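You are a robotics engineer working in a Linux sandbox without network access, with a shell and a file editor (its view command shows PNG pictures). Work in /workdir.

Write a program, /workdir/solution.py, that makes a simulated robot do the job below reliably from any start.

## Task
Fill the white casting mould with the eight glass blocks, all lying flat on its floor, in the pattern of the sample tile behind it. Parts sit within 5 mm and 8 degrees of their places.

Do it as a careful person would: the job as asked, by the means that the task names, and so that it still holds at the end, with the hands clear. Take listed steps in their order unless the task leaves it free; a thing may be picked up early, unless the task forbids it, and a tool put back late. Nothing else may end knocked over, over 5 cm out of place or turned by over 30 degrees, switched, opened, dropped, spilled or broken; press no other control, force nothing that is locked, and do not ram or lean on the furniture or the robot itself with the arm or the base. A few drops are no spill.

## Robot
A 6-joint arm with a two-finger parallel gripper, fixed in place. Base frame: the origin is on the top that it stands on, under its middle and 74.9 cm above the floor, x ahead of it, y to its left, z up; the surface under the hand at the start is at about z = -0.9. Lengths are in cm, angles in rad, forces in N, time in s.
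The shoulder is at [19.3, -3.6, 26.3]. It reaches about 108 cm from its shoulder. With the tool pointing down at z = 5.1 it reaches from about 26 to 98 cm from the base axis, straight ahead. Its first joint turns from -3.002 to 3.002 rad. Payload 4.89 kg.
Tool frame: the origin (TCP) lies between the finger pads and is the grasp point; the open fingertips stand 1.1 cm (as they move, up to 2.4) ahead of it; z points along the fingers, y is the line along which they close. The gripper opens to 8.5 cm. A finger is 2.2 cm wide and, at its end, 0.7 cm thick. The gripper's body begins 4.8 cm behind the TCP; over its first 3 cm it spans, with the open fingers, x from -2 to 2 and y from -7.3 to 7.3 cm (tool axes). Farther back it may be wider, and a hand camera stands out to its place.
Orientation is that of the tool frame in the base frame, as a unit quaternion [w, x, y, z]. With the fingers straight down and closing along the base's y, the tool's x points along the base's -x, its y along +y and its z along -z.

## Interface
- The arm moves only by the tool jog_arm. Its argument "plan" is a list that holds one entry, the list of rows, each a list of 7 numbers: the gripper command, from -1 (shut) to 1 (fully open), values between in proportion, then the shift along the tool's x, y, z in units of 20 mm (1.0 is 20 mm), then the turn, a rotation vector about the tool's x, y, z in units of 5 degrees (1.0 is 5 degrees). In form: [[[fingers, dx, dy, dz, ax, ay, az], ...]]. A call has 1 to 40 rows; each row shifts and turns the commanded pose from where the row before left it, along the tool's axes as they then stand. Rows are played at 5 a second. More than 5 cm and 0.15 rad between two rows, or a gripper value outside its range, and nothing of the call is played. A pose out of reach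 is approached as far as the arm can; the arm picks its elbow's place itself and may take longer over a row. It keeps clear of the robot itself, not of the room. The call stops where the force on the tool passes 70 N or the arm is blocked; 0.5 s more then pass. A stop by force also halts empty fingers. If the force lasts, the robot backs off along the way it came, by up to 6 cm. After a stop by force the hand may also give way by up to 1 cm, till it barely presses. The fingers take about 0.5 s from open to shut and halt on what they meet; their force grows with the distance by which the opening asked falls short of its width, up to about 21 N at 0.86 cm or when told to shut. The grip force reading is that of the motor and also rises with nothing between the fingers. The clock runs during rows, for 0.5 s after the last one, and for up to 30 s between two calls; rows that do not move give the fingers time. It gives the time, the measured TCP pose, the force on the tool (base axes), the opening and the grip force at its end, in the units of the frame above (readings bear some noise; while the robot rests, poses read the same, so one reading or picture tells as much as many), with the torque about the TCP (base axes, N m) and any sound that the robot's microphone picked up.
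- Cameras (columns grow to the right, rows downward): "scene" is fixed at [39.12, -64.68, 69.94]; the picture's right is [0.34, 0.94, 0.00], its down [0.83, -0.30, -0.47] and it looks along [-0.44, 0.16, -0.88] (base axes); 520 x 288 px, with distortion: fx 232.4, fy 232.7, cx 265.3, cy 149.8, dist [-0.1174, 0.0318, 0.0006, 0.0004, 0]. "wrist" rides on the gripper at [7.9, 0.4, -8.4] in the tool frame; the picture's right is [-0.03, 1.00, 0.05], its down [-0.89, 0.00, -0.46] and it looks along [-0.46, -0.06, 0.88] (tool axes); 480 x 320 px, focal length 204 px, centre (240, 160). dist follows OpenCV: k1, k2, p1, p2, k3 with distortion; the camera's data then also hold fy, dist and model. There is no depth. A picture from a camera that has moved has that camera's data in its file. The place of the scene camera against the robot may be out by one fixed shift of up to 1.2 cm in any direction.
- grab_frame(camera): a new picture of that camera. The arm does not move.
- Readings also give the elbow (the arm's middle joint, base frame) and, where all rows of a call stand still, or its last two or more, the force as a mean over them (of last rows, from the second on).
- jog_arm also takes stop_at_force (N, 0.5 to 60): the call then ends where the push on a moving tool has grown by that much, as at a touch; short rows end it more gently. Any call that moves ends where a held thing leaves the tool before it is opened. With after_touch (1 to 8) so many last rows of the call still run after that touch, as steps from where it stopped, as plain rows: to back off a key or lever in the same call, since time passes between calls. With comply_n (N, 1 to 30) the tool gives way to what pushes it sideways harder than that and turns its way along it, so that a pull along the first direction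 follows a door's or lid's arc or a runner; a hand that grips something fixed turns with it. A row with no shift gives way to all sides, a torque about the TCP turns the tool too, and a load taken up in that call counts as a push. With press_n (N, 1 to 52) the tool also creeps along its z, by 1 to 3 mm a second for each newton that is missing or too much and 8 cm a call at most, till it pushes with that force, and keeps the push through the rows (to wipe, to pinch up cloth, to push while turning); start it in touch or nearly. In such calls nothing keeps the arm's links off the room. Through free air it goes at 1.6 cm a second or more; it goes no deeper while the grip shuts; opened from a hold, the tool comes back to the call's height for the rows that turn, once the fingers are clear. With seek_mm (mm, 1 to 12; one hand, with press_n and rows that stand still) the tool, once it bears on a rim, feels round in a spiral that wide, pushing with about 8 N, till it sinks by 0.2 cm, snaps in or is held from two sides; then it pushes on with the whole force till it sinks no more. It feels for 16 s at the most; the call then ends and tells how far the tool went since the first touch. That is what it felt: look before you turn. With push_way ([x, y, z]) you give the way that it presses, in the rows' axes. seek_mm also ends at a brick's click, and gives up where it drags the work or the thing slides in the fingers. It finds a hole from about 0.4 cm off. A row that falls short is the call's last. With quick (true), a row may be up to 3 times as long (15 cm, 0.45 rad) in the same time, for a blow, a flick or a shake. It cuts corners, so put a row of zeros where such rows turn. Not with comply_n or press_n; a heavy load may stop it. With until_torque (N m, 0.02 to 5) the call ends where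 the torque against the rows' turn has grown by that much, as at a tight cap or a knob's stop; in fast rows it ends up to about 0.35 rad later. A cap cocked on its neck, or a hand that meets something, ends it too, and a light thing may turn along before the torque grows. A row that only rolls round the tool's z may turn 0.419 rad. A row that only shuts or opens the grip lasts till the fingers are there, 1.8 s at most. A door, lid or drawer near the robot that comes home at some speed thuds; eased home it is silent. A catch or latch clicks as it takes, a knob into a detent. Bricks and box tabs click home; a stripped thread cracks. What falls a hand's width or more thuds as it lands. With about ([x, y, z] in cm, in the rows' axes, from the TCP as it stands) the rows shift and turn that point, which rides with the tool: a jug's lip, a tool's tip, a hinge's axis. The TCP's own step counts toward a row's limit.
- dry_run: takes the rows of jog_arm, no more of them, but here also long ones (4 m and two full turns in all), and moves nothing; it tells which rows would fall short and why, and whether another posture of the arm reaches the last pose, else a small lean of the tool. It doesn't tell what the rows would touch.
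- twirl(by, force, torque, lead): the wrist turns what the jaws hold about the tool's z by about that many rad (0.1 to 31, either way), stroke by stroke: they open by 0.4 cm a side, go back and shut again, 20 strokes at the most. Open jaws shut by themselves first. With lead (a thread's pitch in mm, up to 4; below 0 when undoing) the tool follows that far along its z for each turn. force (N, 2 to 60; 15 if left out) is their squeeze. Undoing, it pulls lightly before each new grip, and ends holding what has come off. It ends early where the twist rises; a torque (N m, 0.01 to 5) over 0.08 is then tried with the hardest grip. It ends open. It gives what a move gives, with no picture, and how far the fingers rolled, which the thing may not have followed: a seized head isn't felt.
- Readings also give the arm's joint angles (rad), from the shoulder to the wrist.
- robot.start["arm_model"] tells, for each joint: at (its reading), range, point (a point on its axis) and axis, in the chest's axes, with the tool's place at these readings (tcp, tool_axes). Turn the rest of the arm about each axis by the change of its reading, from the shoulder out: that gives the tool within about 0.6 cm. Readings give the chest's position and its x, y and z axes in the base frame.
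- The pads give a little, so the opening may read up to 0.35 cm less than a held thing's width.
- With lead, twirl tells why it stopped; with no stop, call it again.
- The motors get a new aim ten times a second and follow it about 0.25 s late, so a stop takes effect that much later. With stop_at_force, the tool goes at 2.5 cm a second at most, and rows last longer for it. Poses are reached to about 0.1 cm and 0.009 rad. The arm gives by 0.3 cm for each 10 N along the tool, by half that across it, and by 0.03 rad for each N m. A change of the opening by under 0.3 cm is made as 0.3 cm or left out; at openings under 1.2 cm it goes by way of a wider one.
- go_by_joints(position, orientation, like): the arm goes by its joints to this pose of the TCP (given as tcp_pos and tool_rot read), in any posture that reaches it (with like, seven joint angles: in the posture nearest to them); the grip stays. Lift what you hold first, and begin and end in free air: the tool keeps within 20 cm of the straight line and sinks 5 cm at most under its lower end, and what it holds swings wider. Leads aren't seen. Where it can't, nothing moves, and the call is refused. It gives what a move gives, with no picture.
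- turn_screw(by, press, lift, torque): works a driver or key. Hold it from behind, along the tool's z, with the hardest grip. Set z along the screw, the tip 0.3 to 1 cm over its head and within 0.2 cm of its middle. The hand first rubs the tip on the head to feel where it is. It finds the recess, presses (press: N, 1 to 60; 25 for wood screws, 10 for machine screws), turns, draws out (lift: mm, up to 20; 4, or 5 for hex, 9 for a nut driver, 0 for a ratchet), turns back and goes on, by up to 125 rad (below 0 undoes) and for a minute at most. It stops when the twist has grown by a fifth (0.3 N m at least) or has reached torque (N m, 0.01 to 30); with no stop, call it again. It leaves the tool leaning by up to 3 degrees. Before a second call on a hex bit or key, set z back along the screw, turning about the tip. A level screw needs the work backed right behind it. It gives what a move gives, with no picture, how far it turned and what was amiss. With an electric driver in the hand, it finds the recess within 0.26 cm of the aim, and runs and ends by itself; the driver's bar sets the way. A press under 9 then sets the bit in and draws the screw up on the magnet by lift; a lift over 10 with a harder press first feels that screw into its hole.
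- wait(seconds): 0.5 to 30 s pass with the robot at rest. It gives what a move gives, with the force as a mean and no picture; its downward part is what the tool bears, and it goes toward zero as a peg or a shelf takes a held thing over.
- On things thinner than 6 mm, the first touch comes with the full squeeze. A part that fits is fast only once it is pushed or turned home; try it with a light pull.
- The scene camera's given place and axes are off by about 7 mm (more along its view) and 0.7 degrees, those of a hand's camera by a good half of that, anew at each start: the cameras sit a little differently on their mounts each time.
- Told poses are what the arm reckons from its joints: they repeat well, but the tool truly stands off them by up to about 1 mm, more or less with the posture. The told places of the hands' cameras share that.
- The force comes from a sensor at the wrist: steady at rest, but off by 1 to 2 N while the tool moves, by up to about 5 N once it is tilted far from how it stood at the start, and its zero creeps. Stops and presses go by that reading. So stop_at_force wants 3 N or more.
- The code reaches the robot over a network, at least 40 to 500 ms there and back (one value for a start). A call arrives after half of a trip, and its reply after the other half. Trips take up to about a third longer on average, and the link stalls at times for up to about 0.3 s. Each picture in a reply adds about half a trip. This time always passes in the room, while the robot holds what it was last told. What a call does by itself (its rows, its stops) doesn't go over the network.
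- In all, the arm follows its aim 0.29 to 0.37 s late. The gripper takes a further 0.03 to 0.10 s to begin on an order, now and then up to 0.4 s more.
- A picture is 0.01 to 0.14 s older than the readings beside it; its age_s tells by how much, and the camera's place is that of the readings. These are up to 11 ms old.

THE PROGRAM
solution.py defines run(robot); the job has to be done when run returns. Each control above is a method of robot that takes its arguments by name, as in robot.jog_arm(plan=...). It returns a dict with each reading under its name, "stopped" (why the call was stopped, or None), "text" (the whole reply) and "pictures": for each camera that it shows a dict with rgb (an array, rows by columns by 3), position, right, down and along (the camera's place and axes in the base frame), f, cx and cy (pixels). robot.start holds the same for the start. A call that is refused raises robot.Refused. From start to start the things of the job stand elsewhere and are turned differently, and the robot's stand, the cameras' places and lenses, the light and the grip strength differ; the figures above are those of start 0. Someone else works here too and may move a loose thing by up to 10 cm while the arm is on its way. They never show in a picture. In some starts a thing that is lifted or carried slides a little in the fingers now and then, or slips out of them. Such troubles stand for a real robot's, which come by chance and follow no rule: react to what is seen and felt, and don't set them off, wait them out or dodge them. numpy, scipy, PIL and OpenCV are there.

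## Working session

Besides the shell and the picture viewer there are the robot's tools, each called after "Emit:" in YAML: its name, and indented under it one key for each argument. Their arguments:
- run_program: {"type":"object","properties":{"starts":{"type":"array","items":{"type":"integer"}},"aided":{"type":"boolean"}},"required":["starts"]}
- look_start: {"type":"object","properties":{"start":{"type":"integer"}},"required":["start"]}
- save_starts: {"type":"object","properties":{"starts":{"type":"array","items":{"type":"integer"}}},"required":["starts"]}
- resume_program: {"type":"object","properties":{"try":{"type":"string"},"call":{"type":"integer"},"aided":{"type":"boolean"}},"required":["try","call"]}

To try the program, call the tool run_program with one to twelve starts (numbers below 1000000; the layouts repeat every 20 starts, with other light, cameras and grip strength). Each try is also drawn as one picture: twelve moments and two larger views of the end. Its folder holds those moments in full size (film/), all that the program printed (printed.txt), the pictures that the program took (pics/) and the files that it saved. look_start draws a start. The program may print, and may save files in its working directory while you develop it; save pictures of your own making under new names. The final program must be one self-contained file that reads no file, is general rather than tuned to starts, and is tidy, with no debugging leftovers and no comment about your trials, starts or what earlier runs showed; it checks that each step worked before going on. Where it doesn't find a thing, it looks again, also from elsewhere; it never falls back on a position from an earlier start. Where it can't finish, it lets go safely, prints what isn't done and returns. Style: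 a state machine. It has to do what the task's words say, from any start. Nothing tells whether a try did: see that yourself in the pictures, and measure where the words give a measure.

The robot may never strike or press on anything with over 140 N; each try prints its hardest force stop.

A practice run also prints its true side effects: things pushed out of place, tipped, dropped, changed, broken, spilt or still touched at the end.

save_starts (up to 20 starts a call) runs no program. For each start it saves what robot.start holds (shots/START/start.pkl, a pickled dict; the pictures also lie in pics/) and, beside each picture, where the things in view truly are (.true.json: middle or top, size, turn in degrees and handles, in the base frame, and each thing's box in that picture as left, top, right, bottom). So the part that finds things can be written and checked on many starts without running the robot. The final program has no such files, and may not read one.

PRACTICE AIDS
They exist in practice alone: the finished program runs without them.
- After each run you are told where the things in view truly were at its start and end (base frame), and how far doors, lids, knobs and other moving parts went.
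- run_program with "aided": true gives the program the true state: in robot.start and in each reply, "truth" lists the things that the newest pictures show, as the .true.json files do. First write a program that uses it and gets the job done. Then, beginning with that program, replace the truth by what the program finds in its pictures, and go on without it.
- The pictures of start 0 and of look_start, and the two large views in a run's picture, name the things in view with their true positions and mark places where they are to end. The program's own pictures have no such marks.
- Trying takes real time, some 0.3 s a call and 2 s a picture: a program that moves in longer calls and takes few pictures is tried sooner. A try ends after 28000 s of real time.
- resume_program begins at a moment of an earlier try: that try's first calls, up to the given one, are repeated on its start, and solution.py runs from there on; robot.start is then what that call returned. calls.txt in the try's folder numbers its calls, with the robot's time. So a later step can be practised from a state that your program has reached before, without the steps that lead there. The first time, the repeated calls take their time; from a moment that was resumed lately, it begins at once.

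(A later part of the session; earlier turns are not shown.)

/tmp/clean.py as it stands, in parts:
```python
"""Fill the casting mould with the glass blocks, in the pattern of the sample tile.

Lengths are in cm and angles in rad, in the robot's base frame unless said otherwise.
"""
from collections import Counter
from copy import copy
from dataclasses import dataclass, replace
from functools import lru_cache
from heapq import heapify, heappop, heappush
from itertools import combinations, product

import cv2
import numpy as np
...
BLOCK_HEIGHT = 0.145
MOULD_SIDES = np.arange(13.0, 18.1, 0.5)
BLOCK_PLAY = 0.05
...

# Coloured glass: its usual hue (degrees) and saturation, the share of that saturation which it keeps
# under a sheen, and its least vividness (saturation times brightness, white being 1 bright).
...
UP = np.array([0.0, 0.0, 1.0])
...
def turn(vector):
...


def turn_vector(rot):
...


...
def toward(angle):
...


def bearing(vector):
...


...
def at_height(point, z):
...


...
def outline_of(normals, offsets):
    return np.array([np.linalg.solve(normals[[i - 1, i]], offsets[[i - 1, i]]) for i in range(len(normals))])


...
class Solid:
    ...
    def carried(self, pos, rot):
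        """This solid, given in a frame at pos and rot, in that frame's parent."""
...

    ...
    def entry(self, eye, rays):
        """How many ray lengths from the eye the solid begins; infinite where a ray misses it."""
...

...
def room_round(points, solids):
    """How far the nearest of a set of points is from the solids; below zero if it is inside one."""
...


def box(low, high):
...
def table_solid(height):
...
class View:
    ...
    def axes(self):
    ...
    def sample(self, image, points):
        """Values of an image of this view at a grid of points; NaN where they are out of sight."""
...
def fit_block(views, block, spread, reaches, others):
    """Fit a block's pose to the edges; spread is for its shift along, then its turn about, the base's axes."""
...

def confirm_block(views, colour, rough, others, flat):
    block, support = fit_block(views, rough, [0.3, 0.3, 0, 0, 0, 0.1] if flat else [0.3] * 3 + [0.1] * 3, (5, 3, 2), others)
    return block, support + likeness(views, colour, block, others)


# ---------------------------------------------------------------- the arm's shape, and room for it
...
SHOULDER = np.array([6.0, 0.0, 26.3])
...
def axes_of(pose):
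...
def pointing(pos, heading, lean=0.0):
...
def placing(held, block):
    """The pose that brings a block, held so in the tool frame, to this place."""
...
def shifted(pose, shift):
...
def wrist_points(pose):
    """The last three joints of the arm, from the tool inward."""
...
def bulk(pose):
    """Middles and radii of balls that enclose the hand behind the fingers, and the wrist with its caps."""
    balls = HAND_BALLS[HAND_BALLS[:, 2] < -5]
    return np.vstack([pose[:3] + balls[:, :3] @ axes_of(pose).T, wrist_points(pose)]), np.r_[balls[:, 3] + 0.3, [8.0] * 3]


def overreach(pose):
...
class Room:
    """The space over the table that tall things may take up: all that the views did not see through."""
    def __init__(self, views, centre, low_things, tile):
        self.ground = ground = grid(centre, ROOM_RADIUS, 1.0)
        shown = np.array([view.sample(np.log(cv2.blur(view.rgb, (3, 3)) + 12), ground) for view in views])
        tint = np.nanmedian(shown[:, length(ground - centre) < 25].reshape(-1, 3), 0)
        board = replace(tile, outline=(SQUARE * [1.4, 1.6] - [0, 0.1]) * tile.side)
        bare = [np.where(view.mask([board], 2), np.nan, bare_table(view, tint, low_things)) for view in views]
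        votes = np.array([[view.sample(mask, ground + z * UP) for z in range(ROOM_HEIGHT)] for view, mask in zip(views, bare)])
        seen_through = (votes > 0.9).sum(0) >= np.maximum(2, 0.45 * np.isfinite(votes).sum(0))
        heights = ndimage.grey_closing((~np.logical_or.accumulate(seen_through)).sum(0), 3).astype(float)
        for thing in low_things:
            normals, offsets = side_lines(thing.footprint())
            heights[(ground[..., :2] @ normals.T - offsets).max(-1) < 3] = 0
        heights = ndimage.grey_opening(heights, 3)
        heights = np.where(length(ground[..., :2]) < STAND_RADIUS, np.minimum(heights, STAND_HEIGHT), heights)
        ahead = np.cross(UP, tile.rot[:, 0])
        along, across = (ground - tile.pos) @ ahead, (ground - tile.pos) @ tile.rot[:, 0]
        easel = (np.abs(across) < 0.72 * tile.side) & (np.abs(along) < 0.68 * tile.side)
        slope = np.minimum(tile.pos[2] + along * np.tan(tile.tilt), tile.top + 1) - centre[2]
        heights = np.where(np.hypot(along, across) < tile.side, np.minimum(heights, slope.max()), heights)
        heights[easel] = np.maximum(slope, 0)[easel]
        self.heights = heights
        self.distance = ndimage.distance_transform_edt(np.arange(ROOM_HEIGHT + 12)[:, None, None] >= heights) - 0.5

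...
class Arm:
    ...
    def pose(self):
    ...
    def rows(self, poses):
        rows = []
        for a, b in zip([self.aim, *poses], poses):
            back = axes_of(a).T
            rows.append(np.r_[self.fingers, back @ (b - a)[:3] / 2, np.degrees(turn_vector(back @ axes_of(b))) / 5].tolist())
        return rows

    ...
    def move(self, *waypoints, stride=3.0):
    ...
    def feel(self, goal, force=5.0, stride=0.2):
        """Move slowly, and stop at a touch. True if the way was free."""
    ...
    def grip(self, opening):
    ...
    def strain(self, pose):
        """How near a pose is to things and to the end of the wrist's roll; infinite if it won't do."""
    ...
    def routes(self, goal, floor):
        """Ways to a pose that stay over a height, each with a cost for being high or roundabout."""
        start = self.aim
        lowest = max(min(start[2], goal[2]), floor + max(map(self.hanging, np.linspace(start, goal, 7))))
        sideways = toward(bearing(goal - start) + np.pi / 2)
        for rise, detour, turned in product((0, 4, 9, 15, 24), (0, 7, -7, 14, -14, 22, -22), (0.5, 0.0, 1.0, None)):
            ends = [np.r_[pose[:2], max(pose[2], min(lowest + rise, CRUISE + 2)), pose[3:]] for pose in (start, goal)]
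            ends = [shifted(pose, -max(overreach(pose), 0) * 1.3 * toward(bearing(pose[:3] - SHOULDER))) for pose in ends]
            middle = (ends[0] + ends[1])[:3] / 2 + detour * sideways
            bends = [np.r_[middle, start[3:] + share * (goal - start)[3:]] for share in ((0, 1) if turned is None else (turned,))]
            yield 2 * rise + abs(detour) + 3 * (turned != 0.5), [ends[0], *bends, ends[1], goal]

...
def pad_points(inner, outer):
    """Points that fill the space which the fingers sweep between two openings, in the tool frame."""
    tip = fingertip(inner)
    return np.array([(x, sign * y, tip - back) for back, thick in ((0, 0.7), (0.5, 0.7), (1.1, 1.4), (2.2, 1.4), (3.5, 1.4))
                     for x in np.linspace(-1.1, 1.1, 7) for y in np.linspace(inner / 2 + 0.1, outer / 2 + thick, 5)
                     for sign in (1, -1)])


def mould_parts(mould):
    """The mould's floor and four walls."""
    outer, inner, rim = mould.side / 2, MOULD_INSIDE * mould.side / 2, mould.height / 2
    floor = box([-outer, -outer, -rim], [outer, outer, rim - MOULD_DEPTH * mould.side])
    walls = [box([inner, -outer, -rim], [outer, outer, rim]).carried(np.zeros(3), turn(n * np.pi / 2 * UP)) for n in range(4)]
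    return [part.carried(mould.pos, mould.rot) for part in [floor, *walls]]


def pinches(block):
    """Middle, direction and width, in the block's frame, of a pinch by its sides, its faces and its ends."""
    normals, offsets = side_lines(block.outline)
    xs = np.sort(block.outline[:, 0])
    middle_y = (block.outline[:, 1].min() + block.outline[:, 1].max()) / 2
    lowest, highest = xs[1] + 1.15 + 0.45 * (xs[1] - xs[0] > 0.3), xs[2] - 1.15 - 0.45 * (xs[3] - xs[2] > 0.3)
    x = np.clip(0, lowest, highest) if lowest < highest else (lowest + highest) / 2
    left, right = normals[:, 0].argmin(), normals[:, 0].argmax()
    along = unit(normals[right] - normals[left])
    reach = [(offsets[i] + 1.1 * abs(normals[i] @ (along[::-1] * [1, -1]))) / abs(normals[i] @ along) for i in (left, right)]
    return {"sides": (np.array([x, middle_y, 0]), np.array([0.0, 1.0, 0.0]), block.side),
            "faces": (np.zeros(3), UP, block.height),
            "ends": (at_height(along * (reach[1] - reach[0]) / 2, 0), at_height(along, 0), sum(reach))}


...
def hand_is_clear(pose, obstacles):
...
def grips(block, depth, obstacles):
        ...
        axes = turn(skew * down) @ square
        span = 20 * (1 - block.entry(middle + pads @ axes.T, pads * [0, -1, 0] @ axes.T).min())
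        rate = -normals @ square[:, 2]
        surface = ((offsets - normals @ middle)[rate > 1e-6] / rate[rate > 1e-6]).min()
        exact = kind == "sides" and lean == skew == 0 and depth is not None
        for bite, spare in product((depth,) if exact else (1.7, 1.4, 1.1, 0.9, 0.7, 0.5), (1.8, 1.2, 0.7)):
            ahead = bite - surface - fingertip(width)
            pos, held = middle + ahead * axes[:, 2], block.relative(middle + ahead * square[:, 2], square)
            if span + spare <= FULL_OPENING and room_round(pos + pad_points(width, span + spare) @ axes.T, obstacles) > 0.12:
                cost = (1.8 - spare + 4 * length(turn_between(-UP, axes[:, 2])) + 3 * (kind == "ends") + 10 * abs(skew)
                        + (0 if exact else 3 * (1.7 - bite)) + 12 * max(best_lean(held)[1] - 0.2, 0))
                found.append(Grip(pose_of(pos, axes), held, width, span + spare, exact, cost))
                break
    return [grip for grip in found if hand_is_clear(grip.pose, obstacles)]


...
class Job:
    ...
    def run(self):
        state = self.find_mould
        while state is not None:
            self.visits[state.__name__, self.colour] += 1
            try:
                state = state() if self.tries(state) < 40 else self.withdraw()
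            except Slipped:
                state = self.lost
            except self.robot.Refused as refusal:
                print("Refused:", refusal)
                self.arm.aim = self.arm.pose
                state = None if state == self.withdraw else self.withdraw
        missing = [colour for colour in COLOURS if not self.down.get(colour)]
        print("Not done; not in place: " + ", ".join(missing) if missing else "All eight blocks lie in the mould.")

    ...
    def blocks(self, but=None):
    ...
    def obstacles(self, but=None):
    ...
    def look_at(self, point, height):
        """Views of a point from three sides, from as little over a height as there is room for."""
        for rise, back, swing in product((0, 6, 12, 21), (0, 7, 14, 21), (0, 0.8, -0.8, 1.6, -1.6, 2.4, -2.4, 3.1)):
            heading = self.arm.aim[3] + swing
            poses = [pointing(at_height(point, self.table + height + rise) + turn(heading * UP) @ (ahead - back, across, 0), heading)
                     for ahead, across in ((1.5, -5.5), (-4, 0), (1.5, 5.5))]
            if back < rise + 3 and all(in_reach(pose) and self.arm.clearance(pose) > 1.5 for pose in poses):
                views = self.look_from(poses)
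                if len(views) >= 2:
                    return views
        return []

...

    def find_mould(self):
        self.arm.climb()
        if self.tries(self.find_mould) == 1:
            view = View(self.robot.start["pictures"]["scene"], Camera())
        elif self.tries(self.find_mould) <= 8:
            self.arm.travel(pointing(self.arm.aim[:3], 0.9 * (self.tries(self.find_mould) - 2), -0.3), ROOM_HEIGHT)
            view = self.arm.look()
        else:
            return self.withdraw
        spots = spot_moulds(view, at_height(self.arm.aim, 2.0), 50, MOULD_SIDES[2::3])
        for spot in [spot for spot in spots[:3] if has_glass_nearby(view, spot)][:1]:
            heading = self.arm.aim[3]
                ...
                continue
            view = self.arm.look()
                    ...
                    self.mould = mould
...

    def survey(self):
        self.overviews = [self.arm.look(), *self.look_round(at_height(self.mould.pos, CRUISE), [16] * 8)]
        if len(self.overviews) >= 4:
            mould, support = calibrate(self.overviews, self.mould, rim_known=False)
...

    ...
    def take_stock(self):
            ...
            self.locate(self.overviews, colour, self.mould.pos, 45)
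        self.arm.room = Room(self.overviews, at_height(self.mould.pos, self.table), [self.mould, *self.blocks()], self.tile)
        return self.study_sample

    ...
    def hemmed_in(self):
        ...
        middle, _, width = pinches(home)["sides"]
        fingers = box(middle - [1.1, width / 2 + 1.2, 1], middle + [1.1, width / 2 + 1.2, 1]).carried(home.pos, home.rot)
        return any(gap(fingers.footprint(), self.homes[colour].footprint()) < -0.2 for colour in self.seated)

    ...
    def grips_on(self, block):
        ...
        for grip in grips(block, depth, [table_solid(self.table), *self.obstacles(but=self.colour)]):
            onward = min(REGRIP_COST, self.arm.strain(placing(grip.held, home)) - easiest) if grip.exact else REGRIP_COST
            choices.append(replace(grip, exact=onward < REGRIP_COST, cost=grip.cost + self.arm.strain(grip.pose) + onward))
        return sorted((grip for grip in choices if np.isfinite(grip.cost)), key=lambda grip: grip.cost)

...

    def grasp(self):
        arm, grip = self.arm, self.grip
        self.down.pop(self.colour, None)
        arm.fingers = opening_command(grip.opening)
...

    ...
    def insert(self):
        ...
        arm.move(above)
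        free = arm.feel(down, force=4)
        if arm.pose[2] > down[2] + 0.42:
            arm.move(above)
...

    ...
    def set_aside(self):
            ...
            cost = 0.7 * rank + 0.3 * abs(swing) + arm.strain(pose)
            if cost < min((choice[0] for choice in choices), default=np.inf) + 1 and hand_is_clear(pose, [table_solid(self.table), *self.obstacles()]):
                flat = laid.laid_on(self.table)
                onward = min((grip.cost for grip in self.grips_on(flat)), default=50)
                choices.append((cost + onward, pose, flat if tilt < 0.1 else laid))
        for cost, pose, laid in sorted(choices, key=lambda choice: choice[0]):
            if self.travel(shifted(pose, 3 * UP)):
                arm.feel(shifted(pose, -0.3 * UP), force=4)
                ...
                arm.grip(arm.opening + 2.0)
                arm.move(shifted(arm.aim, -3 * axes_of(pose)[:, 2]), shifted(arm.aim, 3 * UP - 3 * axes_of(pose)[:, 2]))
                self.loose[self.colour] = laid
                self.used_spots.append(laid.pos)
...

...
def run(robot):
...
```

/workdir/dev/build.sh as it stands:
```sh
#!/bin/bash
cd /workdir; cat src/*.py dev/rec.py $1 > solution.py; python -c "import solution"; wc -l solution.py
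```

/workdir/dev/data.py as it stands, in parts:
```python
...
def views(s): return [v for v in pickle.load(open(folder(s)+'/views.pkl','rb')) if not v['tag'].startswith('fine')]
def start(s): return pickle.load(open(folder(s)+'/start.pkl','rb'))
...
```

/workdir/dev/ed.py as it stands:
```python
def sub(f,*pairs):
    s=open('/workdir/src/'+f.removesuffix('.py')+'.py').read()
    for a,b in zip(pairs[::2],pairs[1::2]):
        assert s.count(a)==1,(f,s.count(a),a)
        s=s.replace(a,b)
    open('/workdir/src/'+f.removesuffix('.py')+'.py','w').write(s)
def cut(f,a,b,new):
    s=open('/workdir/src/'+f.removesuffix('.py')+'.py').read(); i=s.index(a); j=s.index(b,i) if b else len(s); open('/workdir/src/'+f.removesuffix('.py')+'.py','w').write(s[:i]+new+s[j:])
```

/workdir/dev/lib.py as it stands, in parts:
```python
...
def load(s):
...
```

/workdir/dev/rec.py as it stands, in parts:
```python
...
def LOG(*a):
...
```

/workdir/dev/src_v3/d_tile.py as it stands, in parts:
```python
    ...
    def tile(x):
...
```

```bash
cd /workdir/dev && cat > e_tmp.py <<'EOF'
from ed import *
cut('a_geom', '"""Fill the casting', 'from collections', '''"""Fill the casting mould with the glass blocks, in the pattern of the sample tile.

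The job is a state machine (class Job, at the end):

  once        find_mould > survey > read_sample > take_stock > study_sample > measure_mould
  each block  choose > approach > grasp > carry > insert > inspect > gauge
  if need be  set_aside (to grip afresh), lost, search, scan (to find a block), nudge (to slide one home)
  at the end  withdraw

Lengths are in cm and angles in rad, in the robot's base frame unless said otherwise.
"""
''')
cut('a_geom', 'MOULD_SIDES = ', '# Coloured glass', '''
MOULD_SIDES = np.arange(13.0, 18.1, 0.5)    # the sizes of mould that are looked for
BLOCK_PLAY = 0.05       # by how much a block is smaller than its cell, on each side
BLOCK_BEVEL = 0.035
WALL_PUSH = 0.04        # how far past a wall a block is aimed, so that it touches

ROOM_RADIUS = 60        # the space round the mould that is mapped
ROOM_HEIGHT = 28
STAND_RADIUS = 44       # round the robot's own stand, which fills the views there
STAND_HEIGHT = 14
CRUISE = 32.0           # a height of the TCP that is above everything on the table
MARGIN = 2.5            # the room that the hand likes to have

FULL_OPENING = 8.52
MAX_ROWS = 40
REGRIP_COST = 6.0
LEANS = np.radians([0, 10, -10, 20, -20, 30, -30, 40, 50, 60])      # of a grip, about the closing line
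SKEWS = (0.0, 0.3, -0.3)                                            # of a grip, about the upright
SIDESTEPS = ((0, 0), (0.1, 0.1), (-0.1, -0.1), (0.1, -0.1), (-0.1, 0.1))    # for a block that catches going in

''')
sub('a_geom', '''    return np.array([np.linalg.solve(normals[[i - 1, i]], offsets[[i - 1, i]]) for i in range(len(normals))])''',
'''    """The outline with these side lines."""
    pairs = np.arange(len(normals))[:, None] - [1, 0]
    return (np.linalg.pinv(normals[pairs]) @ offsets[pairs][..., None])[..., 0]''')
sub('e_block', '''def confirm_block(views, colour, rough, others, flat):
    block, support = fit_block(views, rough, [0.3, 0.3, 0, 0, 0, 0.1] if flat else [0.3] * 3 + [0.1] * 3, (5, 3, 2), others)
''', '''def confirm_block(views, colour, rough, others, flat):
    """The block fitted near a rough pose, and how well its edges and colour bear it out, up to 2."""
    spread = [0.3, 0.3, 0, 0, 0, 0.1] if flat else [0.3] * 3 + [0.1] * 3
    block, support = fit_block(views, rough, spread, (5, 3, 2), others)
''')
sub('f_room', '''    return np.vstack([pose[:3] + balls[:, :3] @ axes_of(pose).T, wrist_points(pose)]), np.r_[balls[:, 3] + 0.3, [8.0] * 3]
''', '''    middles = np.vstack([pose[:3] + balls[:, :3] @ axes_of(pose).T, wrist_points(pose)])
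    return middles, np.r_[balls[:, 3] + 0.3, [8.0] * 3]
''', '''        votes = np.array([[view.sample(mask, ground + z * UP) for z in range(ROOM_HEIGHT)] for view, mask in zip(views, bare)])
''', '''        votes = np.array([[view.sample(mask, ground + z * UP) for z in range(ROOM_HEIGHT)]
                          for view, mask in zip(views, bare)])
''', '''        self.heights = heights
''', '')
sub('g_arm', '''            rows.append(np.r_[self.fingers, back @ (b - a)[:3] / 2, np.degrees(turn_vector(back @ axes_of(b))) / 5].tolist())
''', '''            shift, twist = back @ (b - a)[:3], turn_vector(back @ axes_of(b))
            rows.append(np.r_[self.fingers, shift / 2, np.degrees(twist) / 5].tolist())
''', '''            ends = [shifted(pose, -max(overreach(pose), 0) * 1.3 * toward(bearing(pose[:3] - SHOULDER))) for pose in ends]
''', '''            ends = [shifted(end, -max(overreach(end), 0) * 1.3 * toward(bearing(end[:3] - SHOULDER))) for end in ends]
''', '''            bends = [np.r_[middle, start[3:] + share * (goal - start)[3:]] for share in ((0, 1) if turned is None else (turned,))]
''', '''            shares = (0, 1) if turned is None else (turned,)
            bends = [np.r_[middle, start[3:] + share * (goal - start)[3:]] for share in shares]
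''')
sub('h_plan', '''    return np.array([(x, sign * y, tip - back) for back, thick in ((0, 0.7), (0.5, 0.7), (1.1, 1.4), (2.2, 1.4), (3.5, 1.4))
                     for x in np.linspace(-1.1, 1.1, 7) for y in np.linspace(inner / 2 + 0.1, outer / 2 + thick, 5)
                     for sign in (1, -1)])
''', '''    sections = (0, 0.7), (0.5, 0.7), (1.1, 1.4), (2.2, 1.4), (3.5, 1.4)
    return np.array([(x, sign * y, tip - back) for back, thick in sections for x in np.linspace(-1.1, 1.1, 7)
                     for y in np.linspace(inner / 2 + 0.1, outer / 2 + thick, 5) for sign in (1, -1)])
''', '''    walls = [box([inner, -outer, -rim], [outer, outer, rim]).carried(np.zeros(3), turn(n * np.pi / 2 * UP)) for n in range(4)]
''', '''    wall = box([inner, -outer, -rim], [outer, outer, rim])
    walls = [wall.carried(np.zeros(3), turn(n * np.pi / 2 * UP)) for n in range(4)]
''', '''    reach = [(offsets[i] + 1.1 * abs(normals[i] @ (along[::-1] * [1, -1]))) / abs(normals[i] @ along) for i in (left, right)]
''', '''    across = along[::-1] * [1, -1]
    reach = [(offsets[i] + 1.1 * abs(normals[i] @ across)) / abs(normals[i] @ along) for i in (left, right)]
''', '''            if span + spare <= FULL_OPENING and room_round(pos + pad_points(width, span + spare) @ axes.T, obstacles) > 0.12:
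''', '''            opening = span + spare
            if opening <= FULL_OPENING and room_round(pos + pad_points(width, opening) @ axes.T, obstacles) > 0.12:
''', '''held, width, span + spare, exact, cost))''', '''held, width, opening, exact, cost))''')
sub('i_job', '''            poses = [pointing(at_height(point, self.table + height + rise) + turn(heading * UP) @ (ahead - back, across, 0), heading)
''', '''            above = at_height(point, self.table + height + rise)
            poses = [pointing(above + turn(heading * UP) @ (ahead - back, across, 0), heading)
''', '''        self.arm.room = Room(self.overviews, at_height(self.mould.pos, self.table), [self.mould, *self.blocks()], self.tile)
''', '''        low_things = [self.mould, *self.blocks()]
        self.arm.room = Room(self.overviews, at_height(self.mould.pos, self.table), low_things, self.tile)
''', '''        fingers = box(middle - [1.1, width / 2 + 1.2, 1], middle + [1.1, width / 2 + 1.2, 1]).carried(home.pos, home.rot)
''', '''        corner = [1.1, width / 2 + 1.2, 1]
        fingers = box(middle - corner, middle + corner).carried(home.pos, home.rot)
''', '''            onward = min(REGRIP_COST, self.arm.strain(placing(grip.held, home)) - easiest) if grip.exact else REGRIP_COST
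            choices.append(replace(grip, exact=onward < REGRIP_COST, cost=grip.cost + self.arm.strain(grip.pose) + onward))
''', '''            onward = self.arm.strain(placing(grip.held, home)) - easiest if grip.exact else REGRIP_COST
            cost = grip.cost + self.arm.strain(grip.pose) + min(REGRIP_COST, onward)
            choices.append(replace(grip, exact=onward < REGRIP_COST, cost=cost))
''', '''        free = arm.feel(down, force=4)
        LOG("  in", entry.pos - snug.pos, lift, free, arm.pose''', '''        arm.feel(down, force=4)
        LOG("  in", entry.pos - snug.pos, lift, arm.pose''',
'''            if cost < min((choice[0] for choice in choices), default=np.inf) + 1 and hand_is_clear(pose, [table_solid(self.table), *self.obstacles()]):
''', '''            best = min((choice[0] for choice in choices), default=np.inf)
            if cost < best + 1 and hand_is_clear(pose, [table_solid(self.table), *self.obstacles()]):
''', '''        for cost, pose, laid in sorted(choices, key=lambda choice: choice[0]):
            LOG("  aside", cost, pose, tilt)''', '''        for _, pose, laid in sorted(choices, key=lambda choice: choice[0]):
            LOG("  aside", _, pose, tilt)''',
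'''                arm.move(shifted(arm.aim, -3 * axes_of(pose)[:, 2]), shifted(arm.aim, 3 * UP - 3 * axes_of(pose)[:, 2]))
''', '''                drawn_back = shifted(arm.aim, -3 * axes_of(pose)[:, 2])
                arm.move(drawn_back, shifted(drawn_back, 3 * UP))
''', '''            except self.robot.Refused as refusal:
                print("Refused:", refusal)
''', '''            except Exception as trouble:    # such as a refused call: the hand must still let go safely
                print(f"Can't go on with {state.__name__}: {trouble!r}")
''', '''    def find_mould(self):
''', '''    def find_mould(self):
        """Spot the mould in the scene picture, or else by looking about, and check it from above."""
''', '''    def survey(self):
''', '''    def survey(self):
        """Look at the table from all round, and fit the mould and the camera's mount to these views."""
''', '''    def grasp(self):
''', '''    def grasp(self):
        """Shut the fingers on the block, and check by their opening that they hold it as planned."""
''')
EOF
python e_tmp.py; cd ..; grep -n "\.heights" src/*.py dev/*.py | head; python dev/final.py /tmp/clean.py
cat > dev/same.py <<'EOF'
"""Replays recorded runs through a clean build, and tells how far its calls differ."""
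import sys,pickle,importlib.util,time,numpy as np
spec=importlib.util.spec_from_file_location('clean',sys.argv[1]); M=importlib.util.module_from_spec(spec); sys.modules['clean']=M; spec.loader.exec_module(M)
class End(BaseException): pass
class R:
    Refused=KeyError
    def __init__(s,p): s.start,s.calls=pickle.load(open(f'/workdir/runs/{p}/rec.pkl','rb')); s.i=0; s.d=0; s.t=time.process_time(); s.gaps=[]
    def __getattr__(s,n):
        def f(**k):
            s.gaps.append(time.process_time()-s.t)
            m,kk,o=s.calls[s.i]
            if m!=n or ('plan' in k and np.shape(k['plan'])!=np.shape(kk['plan'])): print('diverged',s.i,m,n); raise End()
            if 'plan' in k: s.d=max(s.d,np.abs(np.array(k['plan'])-kk['plan']).max())
            s.i+=1; s.t=time.process_time(); return o
        return f
for p in sys.argv[2:]:
    r=R(p)
    try: M.run(r)
    except End: pass
    print(p,r.i,len(r.calls),r.d,'cpu %.0f max gap %.1f'%(sum(r.gaps),max(r.gaps)))
EOF
python dev/same.py /tmp/clean.py 020_start54 020_start47
```

```text
dev/e_tmp.py:52:''', '''        self.heights = heights
dev/t_room.py:11:        h=Room(D['over'],c,low,tile).heights; r=res.setdefault(p,[[],[]])
unused in mould_edges : x
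unused in mould_edges : view
unused in outline_edges : x
unused in outline_edges : view
1797 lines
All eight blocks lie in the mould.
020_start54 406 406 0.001583860118938801 cpu 49 max gap 10.3
All eight blocks lie in the mould.
020_start47 333 333 0.009006741697655751 cpu 39 max gap 8.8
```

```bash
cd /workdir && python dev/final.py | tail -1 && cp -r src dev/src_021 && grep -n "LOG\|pickle\|open(" solution.py; sed -n 1,62p solution.py
```

```text
1797 lines
"""Fill the casting mould with the glass blocks, in the pattern of the sample tile.

The job is a state machine (class Job, at the end):

  once        find_mould > survey > read_sample > take_stock > study_sample > measure_mould
  each block  choose > approach > grasp > carry > insert > inspect > gauge
  if need be  set_aside (to grip afresh), lost, search, scan (to find a block), nudge (to slide one home)
  at the end  withdraw

Lengths are in cm and angles in rad, in the robot's base frame unless said otherwise.
"""
from collections import Counter
from copy import copy
from dataclasses import dataclass, replace
from functools import lru_cache
from heapq import heapify, heappop, heappush
from itertools import combinations, product

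import cv2
import numpy as np
from scipy import ndimage
from scipy.optimize import least_squares
from scipy.spatial.transform import Rotation

# Proportions of the casting set, as fractions of the mould's outer side.
MOULD_HEIGHT = 0.158
MOULD_DEPTH = 0.066
MOULD_MOUTH = 0.829
MOULD_INSIDE = 0.803
PATTERN_SIDE = 0.790
BLOCK_HEIGHT = 0.145

MOULD_SIDES = np.arange(13.0, 18.1, 0.5)    # the sizes of mould that are looked for
BLOCK_PLAY = 0.05       # by how much a block is smaller than its cell, on each side
BLOCK_BEVEL = 0.035
WALL_PUSH = 0.04        # how far past a wall a block is aimed, so that it touches

ROOM_RADIUS = 60        # the space round the mould that is mapped
ROOM_HEIGHT = 28
STAND_RADIUS = 44       # round the robot's own stand, which fills the views there
STAND_HEIGHT = 14
CRUISE = 32.0           # a height of the TCP that is above everything on the table
MARGIN = 2.5            # the room that the hand likes to have

FULL_OPENING = 8.52
MAX_ROWS = 40
REGRIP_COST = 6.0
LEANS = np.radians([0, 10, -10, 20, -20, 30, -30, 40, 50, 60])      # of a grip, about the closing line
SKEWS = (0.0, 0.3, -0.3)                                            # of a grip, about the upright
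SIDESTEPS = ((0, 0), (0.1, 0.1), (-0.1, -0.1), (0.1, -0.1), (-0.1, 0.1))    # for a block that catches going in

# Coloured glass: its usual hue (degrees) and saturation, the share of that saturation which it keeps
# under a sheen, and its least vividness (saturation times brightness, white being 1 bright).
GLASS = {"red": (-3, 0.8, 0.62, 0.15), "orange": (18, 0.83, 0.68, 0.36), "yellow": (50, 0.84, 0.67, 0.36),
         "green": (102, 0.75, 0.48, 0.06), "teal": (179, 0.77, 0.4, 0.05), "blue": (226, 0.79, 0.4, 0.05),
         "purple": (266, 0.66, 0.45, 0.05)}
COLOURS = [*GLASS, "black"]

UP = np.array([0.0, 0.0, 1.0])
SQUARE = np.array([[-0.5, -0.5], [0.5, -0.5], [0.5, 0.5], [-0.5, 0.5]])
# The edges of a four-sided prism: first and last corner, then the faces to the left and to the right.
EDGES = np.array([edge for i in range(4) for edge in
```

Emit:
run_program:
  starts: [100,101,102,103,104,105,106,107,108,109,110,111]

```text
start 100: the program ran to its end; ended at 426 s after 304 calls; force stops 0; side effects: none; picture: runs/021_start100/film.png
truly, at the start (base frame, cm): casting mould middle [20.6, -54.4, 0.2], turned -108.0 degrees; blue glass block middle [30.0, -23.1, 0.1], turned -31.0 degrees; teal glass block middle [25.5, -77.1, 0.1], turned 52.0 degrees; green glass block middle [9.8, -39.5, 0.1], turned -99.0 degrees; orange glass block middle [15.1, -76.1, 0.1], turned -120.0 degrees; yellow glass block middle [25.7, -40.5, 0.1], turned -39.0 degrees; purple glass block middle [7.1, -62.9, 0.1], turned -153.0 degrees; red glass block middle [19.1, -67.2, 0.1], turned -82.0 degrees; black glass block middle [43.8, -38.0, 0.1], turned 18.0 degrees; powder stock jar middle [-10.1, -70.0, 4.9], turned -75.0 degrees; powder stock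 jar middle [9.4, -92.7, 4.9], turned -43.0 degrees; kitchen roll middle [22.7, -101.9, 10.6], turned -42.0 degrees
truly, at the end (base frame, cm): casting mould middle [20.6, -54.4, 0.2], turned -109.0 degrees; blue glass block middle [18.0, -49.8, 1.4], turned -109.0 degrees; teal glass block middle [16.9, -53.0, 1.4], turned -109.0 degrees; green glass block middle [15.7, -56.5, 1.4], turned -109.0 degrees; orange glass block middle [21.4, -52.1, 1.4], turned -108.0 degrees; yellow glass block middle [20.0, -56.4, 1.4], turned -109.0 degrees; purple glass block middle [25.5, -52.2, 1.4], turned -109.0 degrees; red glass block middle [24.4, -55.5, 1.4], turned -109.0 degrees; black glass block middle [23.2, -59.1, 1.4], turned -109.0 degrees; sample board middle [45.9, -53.0, 7.0], turned -119.0 degrees; powder stock jar middle [-10.1, -70.0, 4.9], turned -75.0 degrees; powder stock jar middle [9.4, -92.7, 4.9], turned -43.0 degrees
All eight blocks lie in the mould.

start 101: the program ran to its end; ended at 553 s after 338 calls; force stops 0; side effects: none; picture: runs/021_start101/film.png
truly, at the start (base frame, cm): casting mould middle [39.8, -50.4, 1.1], turned 48.0 degrees; blue glass block middle [29.2, -25.5, 1.0], turned 28.0 degrees; teal glass block middle [54.8, -63.6, 1.0], turned 76.0 degrees; green glass block middle [20.1, -33.5, 1.0], turned -74.0 degrees; orange glass block middle [52.4, -76.2, 1.0], turned 25.0 degrees; yellow glass block middle [37.9, -29.8, 1.0], turned -71.0 degrees; purple glass block middle [26.7, -64.9, 1.0], turned 105.0 degrees; red glass block middle [46.7, -64.9, 1.0], turned -158.0 degrees; black glass block middle [44.4, -23.4, 1.0], turned -175.0 degrees; pen pot middle [58.3, -11.2, 4.9], turned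 77.0 degrees; blue glass puck middle [41.5, 1.4, 0.9], turned -47.0 degrees; clay pot middle [27.5, -7.5, 2.3], turned -85.0 degrees; sample board middle [64.1, -45.2, 8.5], turned -57.0 degrees
truly, at the end (base frame, cm): casting mould middle [39.9, -50.4, 1.1], turned 47.0 degrees; blue glass block middle [34.2, -51.0, 2.4], turned -43.0 degrees; teal glass block middle [36.8, -53.4, 2.4], turned -43.0 degrees; green glass block middle [39.8, -56.2, 2.4], turned -43.0 degrees; orange glass block middle [38.1, -48.6, 2.4], turned -43.0 degrees; yellow glass block middle [41.7, -52.0, 2.4], turned -43.0 degrees; purple glass block middle [39.9, -44.6, 2.4], turned -43.0 degrees; red glass block middle [42.8, -47.3, 2.4], turned -42.0 degrees; black glass block middle [45.7, -50.0, 2.4], turned -43.0 degrees; sample board middle [64.1, -45.2, 8.5], turned -57.0 degrees; kitchen roll middle [29.0, -81.8, 11.4], turned -35.0 degrees; powder stock jar middle [60.1, -88.8, 5.7], turned -25.0 degrees
All eight blocks lie in the mould.

start 102: the program ran to its end; ended at 451 s after 304 calls; force stops 0; side effects: none; picture: runs/021_start102/film.png
truly, at the start (base frame, cm): casting mould middle [48.5, -35.9, 0.2], turned -72.0 degrees; blue glass block middle [39.1, -9.9, 0.1], turned -11.0 degrees; teal glass block middle [65.5, -48.7, 0.1], turned 81.0 degrees; green glass block middle [43.9, -22.2, 0.1], turned -7.0 degrees; orange glass block middle [71.2, -58.5, 0.1], turned 10.0 degrees; yellow glass block middle [57.9, -21.2, 0.1], turned 128.0 degrees; purple glass block middle [48.8, -53.0, 0.1], turned -64.0 degrees; red glass block middle [67.5, -31.9, 0.1], turned 96.0 degrees; black glass block middle [57.2, -8.8, 0.1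], turned 177.0 degrees; sample board middle [72.8, -15.9, 7.1], turned -65.0 degrees; clay pot middle [26.1, 2.7, 1.5], turned -60.0 degrees
truly, at the end (base frame, cm): casting mould middle [48.7, -35.9, 0.2], turned -72.0 degrees; blue glass block middle [43.8, -33.7, 1.4], turned -72.0 degrees; teal glass block middle [44.8, -36.9, 1.4], turned -72.0 degrees; green glass block middle [46.0, -40.5, 1.4], turned -72.0 degrees; orange glass block middle [47.9, -33.5, 1.4], turned -72.0 degrees; yellow glass block middle [49.4, -37.9, 1.4], turned -72.0 degrees; purple glass block middle [51.3, -31.1, 1.4], turned -72.0 degrees; red glass block middle [52.4, -34.6, 1.4], turned -72.0 degrees; black glass block middle [53.6, -38.2, 1.4], turned -73.0 degrees; sample board middle [72.8, -15.9, 7.1], turned -65.0 degrees
truly, parts that move: small spray bottle trigger turns from 0 (shut) to 20 (open) degrees: -0 at the start, -0 to -0 on the way, -0 at the end
All eight blocks lie in the mould.

start 103: the program ran to its end; ended at 413 s after 301 calls; force stops 0; side effects: none; picture: runs/021_start103/film.png
truly, at the start (base frame, cm): casting mould middle [67.6, -18.4, 0.9], turned -28.0 degrees; blue glass block middle [42.7, -4.0, 0.8], turned 10.0 degrees; teal glass block middle [89.5, -17.0, 0.8], turned 102.0 degrees; green glass block middle [56.1, -26.4, 0.8], turned -46.0 degrees; orange glass block middle [96.2, -27.7, 0.8], turned -75.0 degrees; yellow glass block middle [54.8, -4.9, 0.8], turned -3.0 degrees; purple glass block middle [78.9, -36.9, 0.8], turned -81.0 degrees; red glass block middle [81.3, -21.5, 0.8], turned -85.0 degrees; black glass block middle [50.1, 5.3, 0.8], turned -150.0 degrees; sample board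 middle [77.9, 1.3, 8.8], turned -18.0 degrees; clay pot middle [32.9, 7.6, 2.0], turned -39.0 degrees; blue glass puck middle [38.3, 24.2, 0.4], turned -38.0 degrees; pen pot middle [61.7, 31.4, 4.1], turned -177.0 degrees
truly, at the end (base frame, cm): casting mould middle [67.6, -18.4, 0.9], turned -28.0 degrees; blue glass block middle [61.9, -20.6, 2.3], turned -28.0 degrees; teal glass block middle [65.2, -22.4, 2.3], turned -28.0 degrees; green glass block middle [69.1, -24.4, 2.3], turned -28.0 degrees; orange glass block middle [65.2, -17.2, 2.3], turned -29.0 degrees; yellow glass block middle [69.9, -19.5, 2.3], turned -28.0 degrees; purple glass block middle [66.0, -12.4, 2.3], turned -28.0 degrees; red glass block middle [69.8, -14.4, 2.3], turned -28.0 degrees; black glass block middle [73.5, -16.4, 2.3], turned -28.0 degrees; sample board middle [77.9, 1.3, 8.8], turned -18.0 degrees; kitchen roll middle [87.6, -51.9, 11.1], turned -111.0 degrees
All eight blocks lie in the mould.

start 104: the program ran to its end; ended at 41 s after 35 calls; force stops 0; side effects: none; picture: runs/021_start104/film.png
truly, at the start (base frame, cm): casting mould middle [32.6, -58.8, 0.3], turned -80.0 degrees; blue glass block middle [34.1, -43.2, 0.2], turned 16.0 degrees; teal glass block middle [46.8, -75.9, 0.2], turned 122.0 degrees; green glass block middle [16.9, -56.1, 0.2], turned 22.0 degrees; orange glass block middle [44.4, -90.2, 0.2], turned -119.0 degrees; yellow glass block middle [43.4, -50.0, 0.2], turned -77.0 degrees; purple glass block middle [13.7, -73.5, 0.2], turned -92.0 degrees; red glass block middle [36.0, -74.7, 0.2], turned -51.0 degrees; black glass block middle [44.5, -38.7, 0.2], turned -174.0 degrees; pen pot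 middle [60.0, -28.8, 4.4], turned 65.0 degrees; powder stock jar middle [49.8, -16.7, 4.9], turned 4.0 degrees; blue glass puck middle [37.8, -12.0, 0.0], turned -122.0 degrees; sample board middle [57.0, -58.3, 7.3], turned -72.0 degrees; clay pot middle [24.1, -16.3, 1.6], turned -55.0 degrees; support bar middle [27.9, -2.9, -0.2], turned 3.0 degrees
truly, at the end (base frame, cm): casting mould middle [32.6, -58.8, 0.3], turned -80.0 degrees; blue glass block middle [34.1, -43.2, 0.2], turned 16.0 degrees; teal glass block middle [46.8, -75.9, 0.2], turned 122.0 degrees; green glass block middle [16.9, -56.1, 0.2], turned 22.0 degrees; orange glass block middle [44.4, -90.2, 0.2], turned -119.0 degrees; yellow glass block middle [43.4, -50.0, 0.2], turned -77.0 degrees; purple glass block middle [13.7, -73.5, 0.2], turned -92.0 degrees; red glass block middle [36.0, -74.7, 0.2], turned -51.0 degrees; black glass block middle [44.5, -38.7, 0.2], turned -174.0 degrees; marked kiln shelf middle [22.3, 18.2, -0.1], turned -85.0 degrees; fire brick middle [31.7, 36.2, 2.5], turned -89.0 degrees; leaflet middle [52.5, 21.1, 11.5], turned -85.0 degrees; support bar middle [25.3, 2.6, -0.2], turned 5.0 degrees; support bar middle [27.9, -2.9, -0.2], turned 3.0 degrees
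Not done; not in place: red, orange, yellow, green, teal, blue, purple, black

start 105: the program ran to its end; ended at 461 s after 304 calls; force stops 0; side effects: none; picture: runs/021_start105/film.png
truly, at the start (base frame, cm): casting mould middle [22.8, -54.9, 0.2], turned -99.0 degrees; blue glass block middle [29.0, -24.0, 0.1], turned -72.0 degrees; teal glass block middle [28.5, -73.2, 0.1], turned -56.0 degrees; green glass block middle [7.7, -41.1, 0.1], turned -178.0 degrees; orange glass block middle [28.5, -82.2, 0.1], turned -141.0 degrees; yellow glass block middle [26.7, -35.9, 0.1], turned -41.0 degrees; purple glass block middle [5.7, -58.9, 0.1], turned -140.0 degrees; red glass block middle [20.5, -69.8, 0.1], turned -85.0 degrees; black glass block middle [36.2, -32.6, 0.1], turned 136.0 degrees; pen pot middle [56.1, -23.4, 3.7], turned 22.0 degrees; sample board middle [47.9, -54.3, 7.4], turned -120.0 degrees; blue glass puck middle [41.6, -10.4, -0.1], turned -61.0 degrees; clay pot middle [26.3, -8.0, 1.4], turned -92.0 degrees
truly, at the end (base frame, cm): casting mould middle [22.8, -54.9, 0.2], turned -99.0 degrees; blue glass block middle [19.3, -50.6, 1.5], turned -99.0 degrees; teal glass block middle [18.7, -54.0, 1.5], turned -99.0 degrees; green glass block middle [18.1, -57.9, 1.5], turned -99.0 degrees; orange glass block middle [23.3, -52.3, 1.5], turned -99.0 degrees; yellow glass block middle [22.4, -57.1, 1.5], turned -99.0 degrees; purple glass block middle [27.6, -51.7, 1.5], turned -99.0 degrees; red glass block middle [26.8, -55.5, 1.5], turned -99.0 degrees; black glass block middle [26.4, -59.4, 1.5], turned -99.0 degrees; sample board middle [47.9, -54.3, 7.4], turned -120.0 degrees
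All eight blocks lie in the mould.

start 106: the program ran to its end; ended at 481 s after 352 calls; force stops 0; side effects: none; picture: runs/021_start106/film.png
truly, at the start (base frame, cm): casting mould middle [25.6, -63.8, 0.8], turned -94.0 degrees; blue glass block middle [39.0, -36.6, 0.7], turned -66.0 degrees; teal glass block middle [42.0, -82.3, 0.7], turned 98.0 degrees; green glass block middle [9.8, -52.1, 0.7], turned -84.0 degrees; orange glass block middle [36.6, -92.1, 0.7], turned 39.0 degrees; yellow glass block middle [28.0, -47.3, 0.7], turned -119.0 degrees; purple glass block middle [12.4, -69.0, 0.7], turned -51.0 degrees; red glass block middle [29.4, -80.2, 0.7], turned -102.0 degrees; black glass block middle [38.3, -49.9, 0.7], turned 163.0 degrees; pen pot middle [56.4, -31.9, 4.3], turned 68.0 degrees; blue glass puck middle [35.3, -21.0, 0.5], turned -98.0 degrees; clay pot middle [25.7, -22.1, 1.9], turned -52.0 degrees; support bar middle [32.7, -9.1, 0.3], turned -6.0 degrees; support bar middle [31.9, -1.5, 0.3], turned -2.0 degrees
truly, at the end (base frame, cm): casting mould middle [25.6, -63.8, 0.8], turned -94.0 degrees; orange glass block middle [41.1, -97.4, 0.7], turned 12.0 degrees; yellow glass block middle [28.0, -47.3, 0.7], turned -119.0 degrees; purple glass block middle [30.3, -60.0, 2.1], turned -94.0 degrees; red glass block middle [30.0, -64.0, 2.1], turned -94.0 degrees; black glass block middle [29.8, -68.2, 2.1], turned -93.0 degrees; kitchen roll middle [57.0, -87.2, 11.0], turned 15.0 degrees; small spray bottle middle [23.9, -110.8, 10.7], turned 71.0 degrees; small spray bottle trigger middle [22.9, -113.6, 17.4], turned to -0.0 degrees (shut 0.0, open 20.0); masking tape middle [57.0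, -101.9, 0.7], turned 120.0 degrees; sample board middle [50.0, -63.6, 8.5], turned -76.0 degrees
truly, parts that move: small spray bottle trigger turns from 0 (shut) to 20 (open) degrees: -0 at the start, -0 to -0 on the way, -0 at the end
Not done; not in place: orange, yellow

start 107: the program ran to its end; ended at 535 s after 316 calls; force stops 0; side effects: none; picture: runs/021_start107/film.png
truly, at the start (base frame, cm): casting mould middle [21.7, -58.4, 0.2], turned -96.0 degrees; blue glass block middle [21.9, -43.6, 0.1], turned -22.0 degrees; teal glass block middle [42.0, -73.9, 0.1], turned 111.0 degrees; green glass block middle [9.5, -49.3, 0.1], turned -34.0 degrees; orange glass block middle [21.4, -77.5, 0.1], turned 89.0 degrees; yellow glass block middle [31.5, -44.0, 0.1], turned -68.0 degrees; purple glass block middle [15.0, -69.0, 0.1], turned 62.0 degrees; red glass block middle [29.7, -74.9, 0.1], turned -22.0 degrees; black glass block middle [39.8, -45.5, 0.1], turned 137.0 degrees; kitchen roll middle [46.5, -31.5, 10.6], turned -54.0 degrees; clay pot middle [30.8, -14.5, 1.4], turned -102.0 degrees; sample board middle [53.0, -56.7, 7.1], turned -70.0 degrees
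truly, at the end (base frame, cm): casting mould middle [21.6, -58.4, 0.2], turned -96.0 degrees; blue glass block middle [18.0, -54.5, 1.4], turned -96.0 degrees; teal glass block middle [17.7, -57.8, 1.4], turned -96.0 degrees; green glass block middle [17.3, -61.5, 1.4], turned -96.0 degrees; orange glass block middle [21.9, -55.9, 1.4], turned -96.0 degrees; yellow glass block middle [21.3, -60.5, 1.4], turned -96.0 degrees; purple glass block middle [25.9, -55.1, 1.4], turned -96.0 degrees; red glass block middle [25.5, -58.8, 1.4], turned -96.0 degrees; black glass block middle [25.2, -62.4, 1.4], turned -96.0 degrees; pen pot middle [-1.2, -77.7, 3.8], turned -20.0 degrees; sample board middle [53.0, -56.7, 7.1], turned -70.0 degrees; kitchen roll middle [46.5, -31.5, 10.6], turned -54.0 degrees
All eight blocks lie in the mould.

start 108: the program ran to its end; ended at 396 s after 301 calls; force stops 0; side effects: none; picture: runs/021_start108/film.png
truly, at the start (base frame, cm): casting mould middle [39.2, -50.8, 1.2], turned -77.0 degrees; blue glass block middle [45.5, -18.1, 1.1], turned -79.0 degrees; teal glass block middle [55.7, -67.3, 1.1], turned 12.0 degrees; green glass block middle [31.0, -35.9, 1.1], turned 48.0 degrees; orange glass block middle [63.7, -72.8, 1.1], turned -77.0 degrees; yellow glass block middle [42.1, -33.0, 1.1], turned -62.0 degrees; purple glass block middle [32.6, -69.3, 1.1], turned -35.0 degrees; red glass block middle [45.9, -68.6, 1.1], turned -70.0 degrees; black glass block middle [40.8, -23.1, 1.1], turned -150.0 degrees; sample board middle [59.6, -41.4, 8.8], turned -82.0 degrees
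truly, at the end (base frame, cm): casting mould middle [39.2, -50.7, 1.2], turned -77.0 degrees; blue glass block middle [34.0, -48.0, 2.5], turned -77.0 degrees; teal glass block middle [34.9, -51.6, 2.5], turned -77.0 degrees; green glass block middle [35.8, -55.6, 2.5], turned -77.0 degrees; orange glass block middle [38.5, -48.3, 2.5], turned -77.0 degrees; yellow glass block middle [39.7, -53.0, 2.5], turned -76.0 degrees; purple glass block middle [42.5, -45.7, 2.5], turned -77.0 degrees; red glass block middle [43.5, -49.7, 2.5], turned -77.0 degrees; black glass block middle [44.4, -53.7, 2.5], turned -77.0 degrees; sample board middle [59.6, -41.4, 8.8], turned -82.0 degrees
All eight blocks lie in the mould.

start 109: the program ran to its end; ended at 481 s after 322 calls; force stops 0; side effects: none; picture: runs/021_start109/film.png
truly, at the start (base frame, cm): casting mould middle [34.1, -58.6, 1.2], turned -97.0 degrees; blue glass block middle [37.3, -31.1, 1.1], turned -38.0 degrees; teal glass block middle [55.0, -71.1, 1.1], turned -116.0 degrees; green glass block middle [22.1, -50.5, 1.1], turned -70.0 degrees; orange glass block middle [42.3, -82.1, 1.1], turned -11.0 degrees; yellow glass block middle [35.0, -42.4, 1.1], turned -28.0 degrees; purple glass block middle [32.5, -78.9, 1.1], turned -121.0 degrees; red glass block middle [41.7, -73.2, 1.1], turned -66.0 degrees; black glass block middle [47.9, -38.6, 1.1], turned -127.0 degrees; pen pot middle [63.1, -23.7, 5.0], turned 90.0 degrees; blue glass puck middle [40.2, -10.7, 0.9], turned -65.0 degrees; sample board middle [54.9, -54.0, 9.1], turned -99.0 degrees; clay pot middle [28.1, -17.5, 2.5], turned -115.0 degrees; support bar middle [28.7, -2.9, 0.6], turned 8.0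 degrees
truly, at the end (base frame, cm): casting mould middle [34.1, -58.6, 1.2], turned -98.0 degrees; blue glass block middle [30.1, -54.1, 2.6], turned -98.0 degrees; teal glass block middle [29.8, -57.9, 2.6], turned -96.0 degrees; green glass block middle [29.1, -62.1, 2.6], turned -98.0 degrees; orange glass block middle [34.5, -55.9, 2.6], turned -98.0 degrees; yellow glass block middle [33.8, -61.0, 2.6], turned -97.0 degrees; purple glass block middle [39.2, -55.0, 2.6], turned -98.0 degrees; red glass block middle [38.6, -59.2, 2.6], turned -98.0 degrees; black glass block middle [38.1, -63.4, 2.6], turned -98.0 degrees; sample board middle [54.9, -54.0, 9.1], turned -99.0 degrees; powder stock jar middle [20.0, -91.5, 5.7], turned -134.0 degrees
All eight blocks lie in the mould.

start 110: the program ran to its end; ended at 578 s after 417 calls; force stops 0; side effects: melt blue was pushed out of place; picture: runs/021_start110/film.png
truly, at the start (base frame, cm): casting mould middle [62.2, -34.6, 0.2], turned -62.0 degrees; blue glass block middle [48.0, -21.4, 0.1], turned 17.0 degrees; teal glass block middle [83.5, -45.5, 0.1], turned -44.0 degrees; green glass block middle [38.9, -30.2, 0.1], turned -108.0 degrees; orange glass block middle [72.3, -59.5, 0.1], turned -110.0 degrees; yellow glass block middle [56.0, -19.0, 0.1], turned -22.0 degrees; purple glass block middle [51.2, -52.1, 0.1], turned -107.0 degrees; red glass block middle [69.3, -48.7, 0.1], turned -43.0 degrees; black glass block middle [72.4, -10.4, 0.1], turned 167.0 degrees
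truly, at the end (base frame, cm): casting mould middle [62.1, -34.6, 0.2], turned -62.0 degrees; blue glass block middle [57.0, -33.4, 1.4], turned -62.0 degrees; teal glass block middle [58.6, -36.3, 1.4], turned -62.0 degrees; green glass block middle [60.3, -39.6, 1.4], turned -62.0 degrees; orange glass block middle [61.1, -32.7, 1.4], turned -61.0 degrees; yellow glass block middle [63.3, -36.5, 1.4], turned -62.0 degrees; purple glass block middle [63.8, -29.5, 1.4], turned -62.0 degrees; red glass block middle [65.5, -32.7, 1.4], turned -62.0 degrees; black glass block middle [67.2, -36.0, 1.4], turned -62.0 degrees; blue glass puck middle [48.2, -40.8, 0.1], turned -90.0 degrees; sample board middle [79.3, -20.1, 7.0], turned -66.0 degrees; powder stock jar middle [40.9, -8.2, 4.9], turned 179.0 degrees
All eight blocks lie in the mould.

start 111: the program ran to its end; ended at 479 s after 328 calls; force stops 0; side effects: none; picture: runs/021_start111/film.png
truly, at the start (base frame, cm): casting mould middle [23.5, -64.5, 1.0], turned -102.0 degrees; blue glass block middle [31.9, -39.5, 0.9], turned -52.0 degrees; teal glass block middle [30.4, -80.5, 0.9], turned 54.0 degrees; green glass block middle [17.7, -48.0, 0.9], turned -106.0 degrees; orange glass block middle [37.6, -93.8, 0.9], turned -58.0 degrees; yellow glass block middle [42.1, -59.2, 0.9], turned -70.0 degrees; purple glass block middle [21.4, -82.8, 0.9], turned -130.0 degrees; red glass block middle [36.7, -68.7, 0.9], turned 127.0 degrees; black glass block middle [45.6, -44.5, 0.9], turned 143.0 degrees; pen pot middle [55.0, -28.6, 5.1], turned 40.0 degrees; blue glass puck middle [40.0, -19.3, 0.8], turned -121.0 degrees; clay pot middle [26.6, -19.6, 2.4], turned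 -106.0 degrees; sample board middle [54.8, -63.6, 7.9], turned -65.0 degrees; support bar middle [29.5, -7.9, 0.5], turned 4.0 degrees
truly, at the end (base frame, cm): casting mould middle [23.4, -64.4, 1.0], turned -102.0 degrees; blue glass block middle [20.2, -60.1, 2.2], turned -102.0 degrees; teal glass block middle [19.5, -63.5, 2.2], turned -102.0 degrees; green glass block middle [18.8, -67.2, 2.2], turned -101.0 degrees; orange glass block middle [23.9, -62.2, 2.2], turned -103.0 degrees; yellow glass block middle [23.0, -66.7, 2.2], turned -102.0 degrees; purple glass block middle [28.1, -61.6, 2.2], turned -102.0 degrees; red glass block middle [27.4, -65.3, 2.2], turned -102.0 degrees; black glass block middle [26.6, -68.9, 2.2], turned -102.0 degrees; kitchen roll middle [1.6, -68.9, 11.4], turned 124.0 degrees; small spray bottle middle [46.3, -83.7, 10.6], turned 157.0 degrees; small spray bottle trigger middle [49.0, -84.8, 17.1], turned to -0.0 degrees (shut 0.0, open 20.0); sample board middle [54.8, -63.6, 7.9], turned -65.0 degrees
truly, parts that move: small spray bottle trigger turns from 0 (shut) to 20 (open) degrees: -0 at the start, -0 to -0 on the way, -0 at the end
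All eight blocks lie in the mould.
```

```bash
cd /workdir && dev/build.sh; python - <<'EOF'
import json,glob
for s in range(60):
    T={}
    for f in glob.glob(f'/workdir/shots/{s}/pics/*.true.json'):
        d=json.load(open(f)); d=d if isinstance(d,list) else d.get('things',d)
        for t in d: T[t['name']]=t
    if 'casting mould' in T: print(s,T['casting mould'].get('yaw'),T.get('sample board',{}).get('yaw'),end=' | ')
EOF
```

```text
1855 solution.py
0 -108.0 None | 1 48.0 -57.0 | 2 -72.0 -65.0 | 3 -28.0 None | 4 -80.0 None | 5 -99.0 -120.0 | 6 -94.0 None | 7 -96.0 -70.0 | 8 -77.0 -82.0 | 9 -97.0 -99.0 | 10 -62.0 -66.0 | 11 -102.0 -65.0 | 12 -25.0 None | 13 -121.0 -87.0 | 14 -66.0 None | 15 -68.0 None | 16 -63.0 -98.0 | 17 -106.0 None | 18 -90.0 -85.0 | 19 -107.0 None | 40 -109.0 -119.0 | 41 48.0 None | 42 -72.0 -65.0 | 43 -28.0 -18.0 | 44 -80.0 None | 45 -99.0 -120.0 | 46 -94.0 -76.0 | 47 -96.0 None | 48 -77.0 -82.0 | 49 -97.0 None | 50 -62.0 None | 51 -102.0 -65.0 | 52 -25.0 -72.0 | 53 -121.0 -87.0 | 54 -66.0 None | 55 -68.0 -66.0 | 56 -63.0 None | 57 -106.0 -83.0 | 58 -90.0 -85.0 | 59 -107.0 -104.0 | 
```

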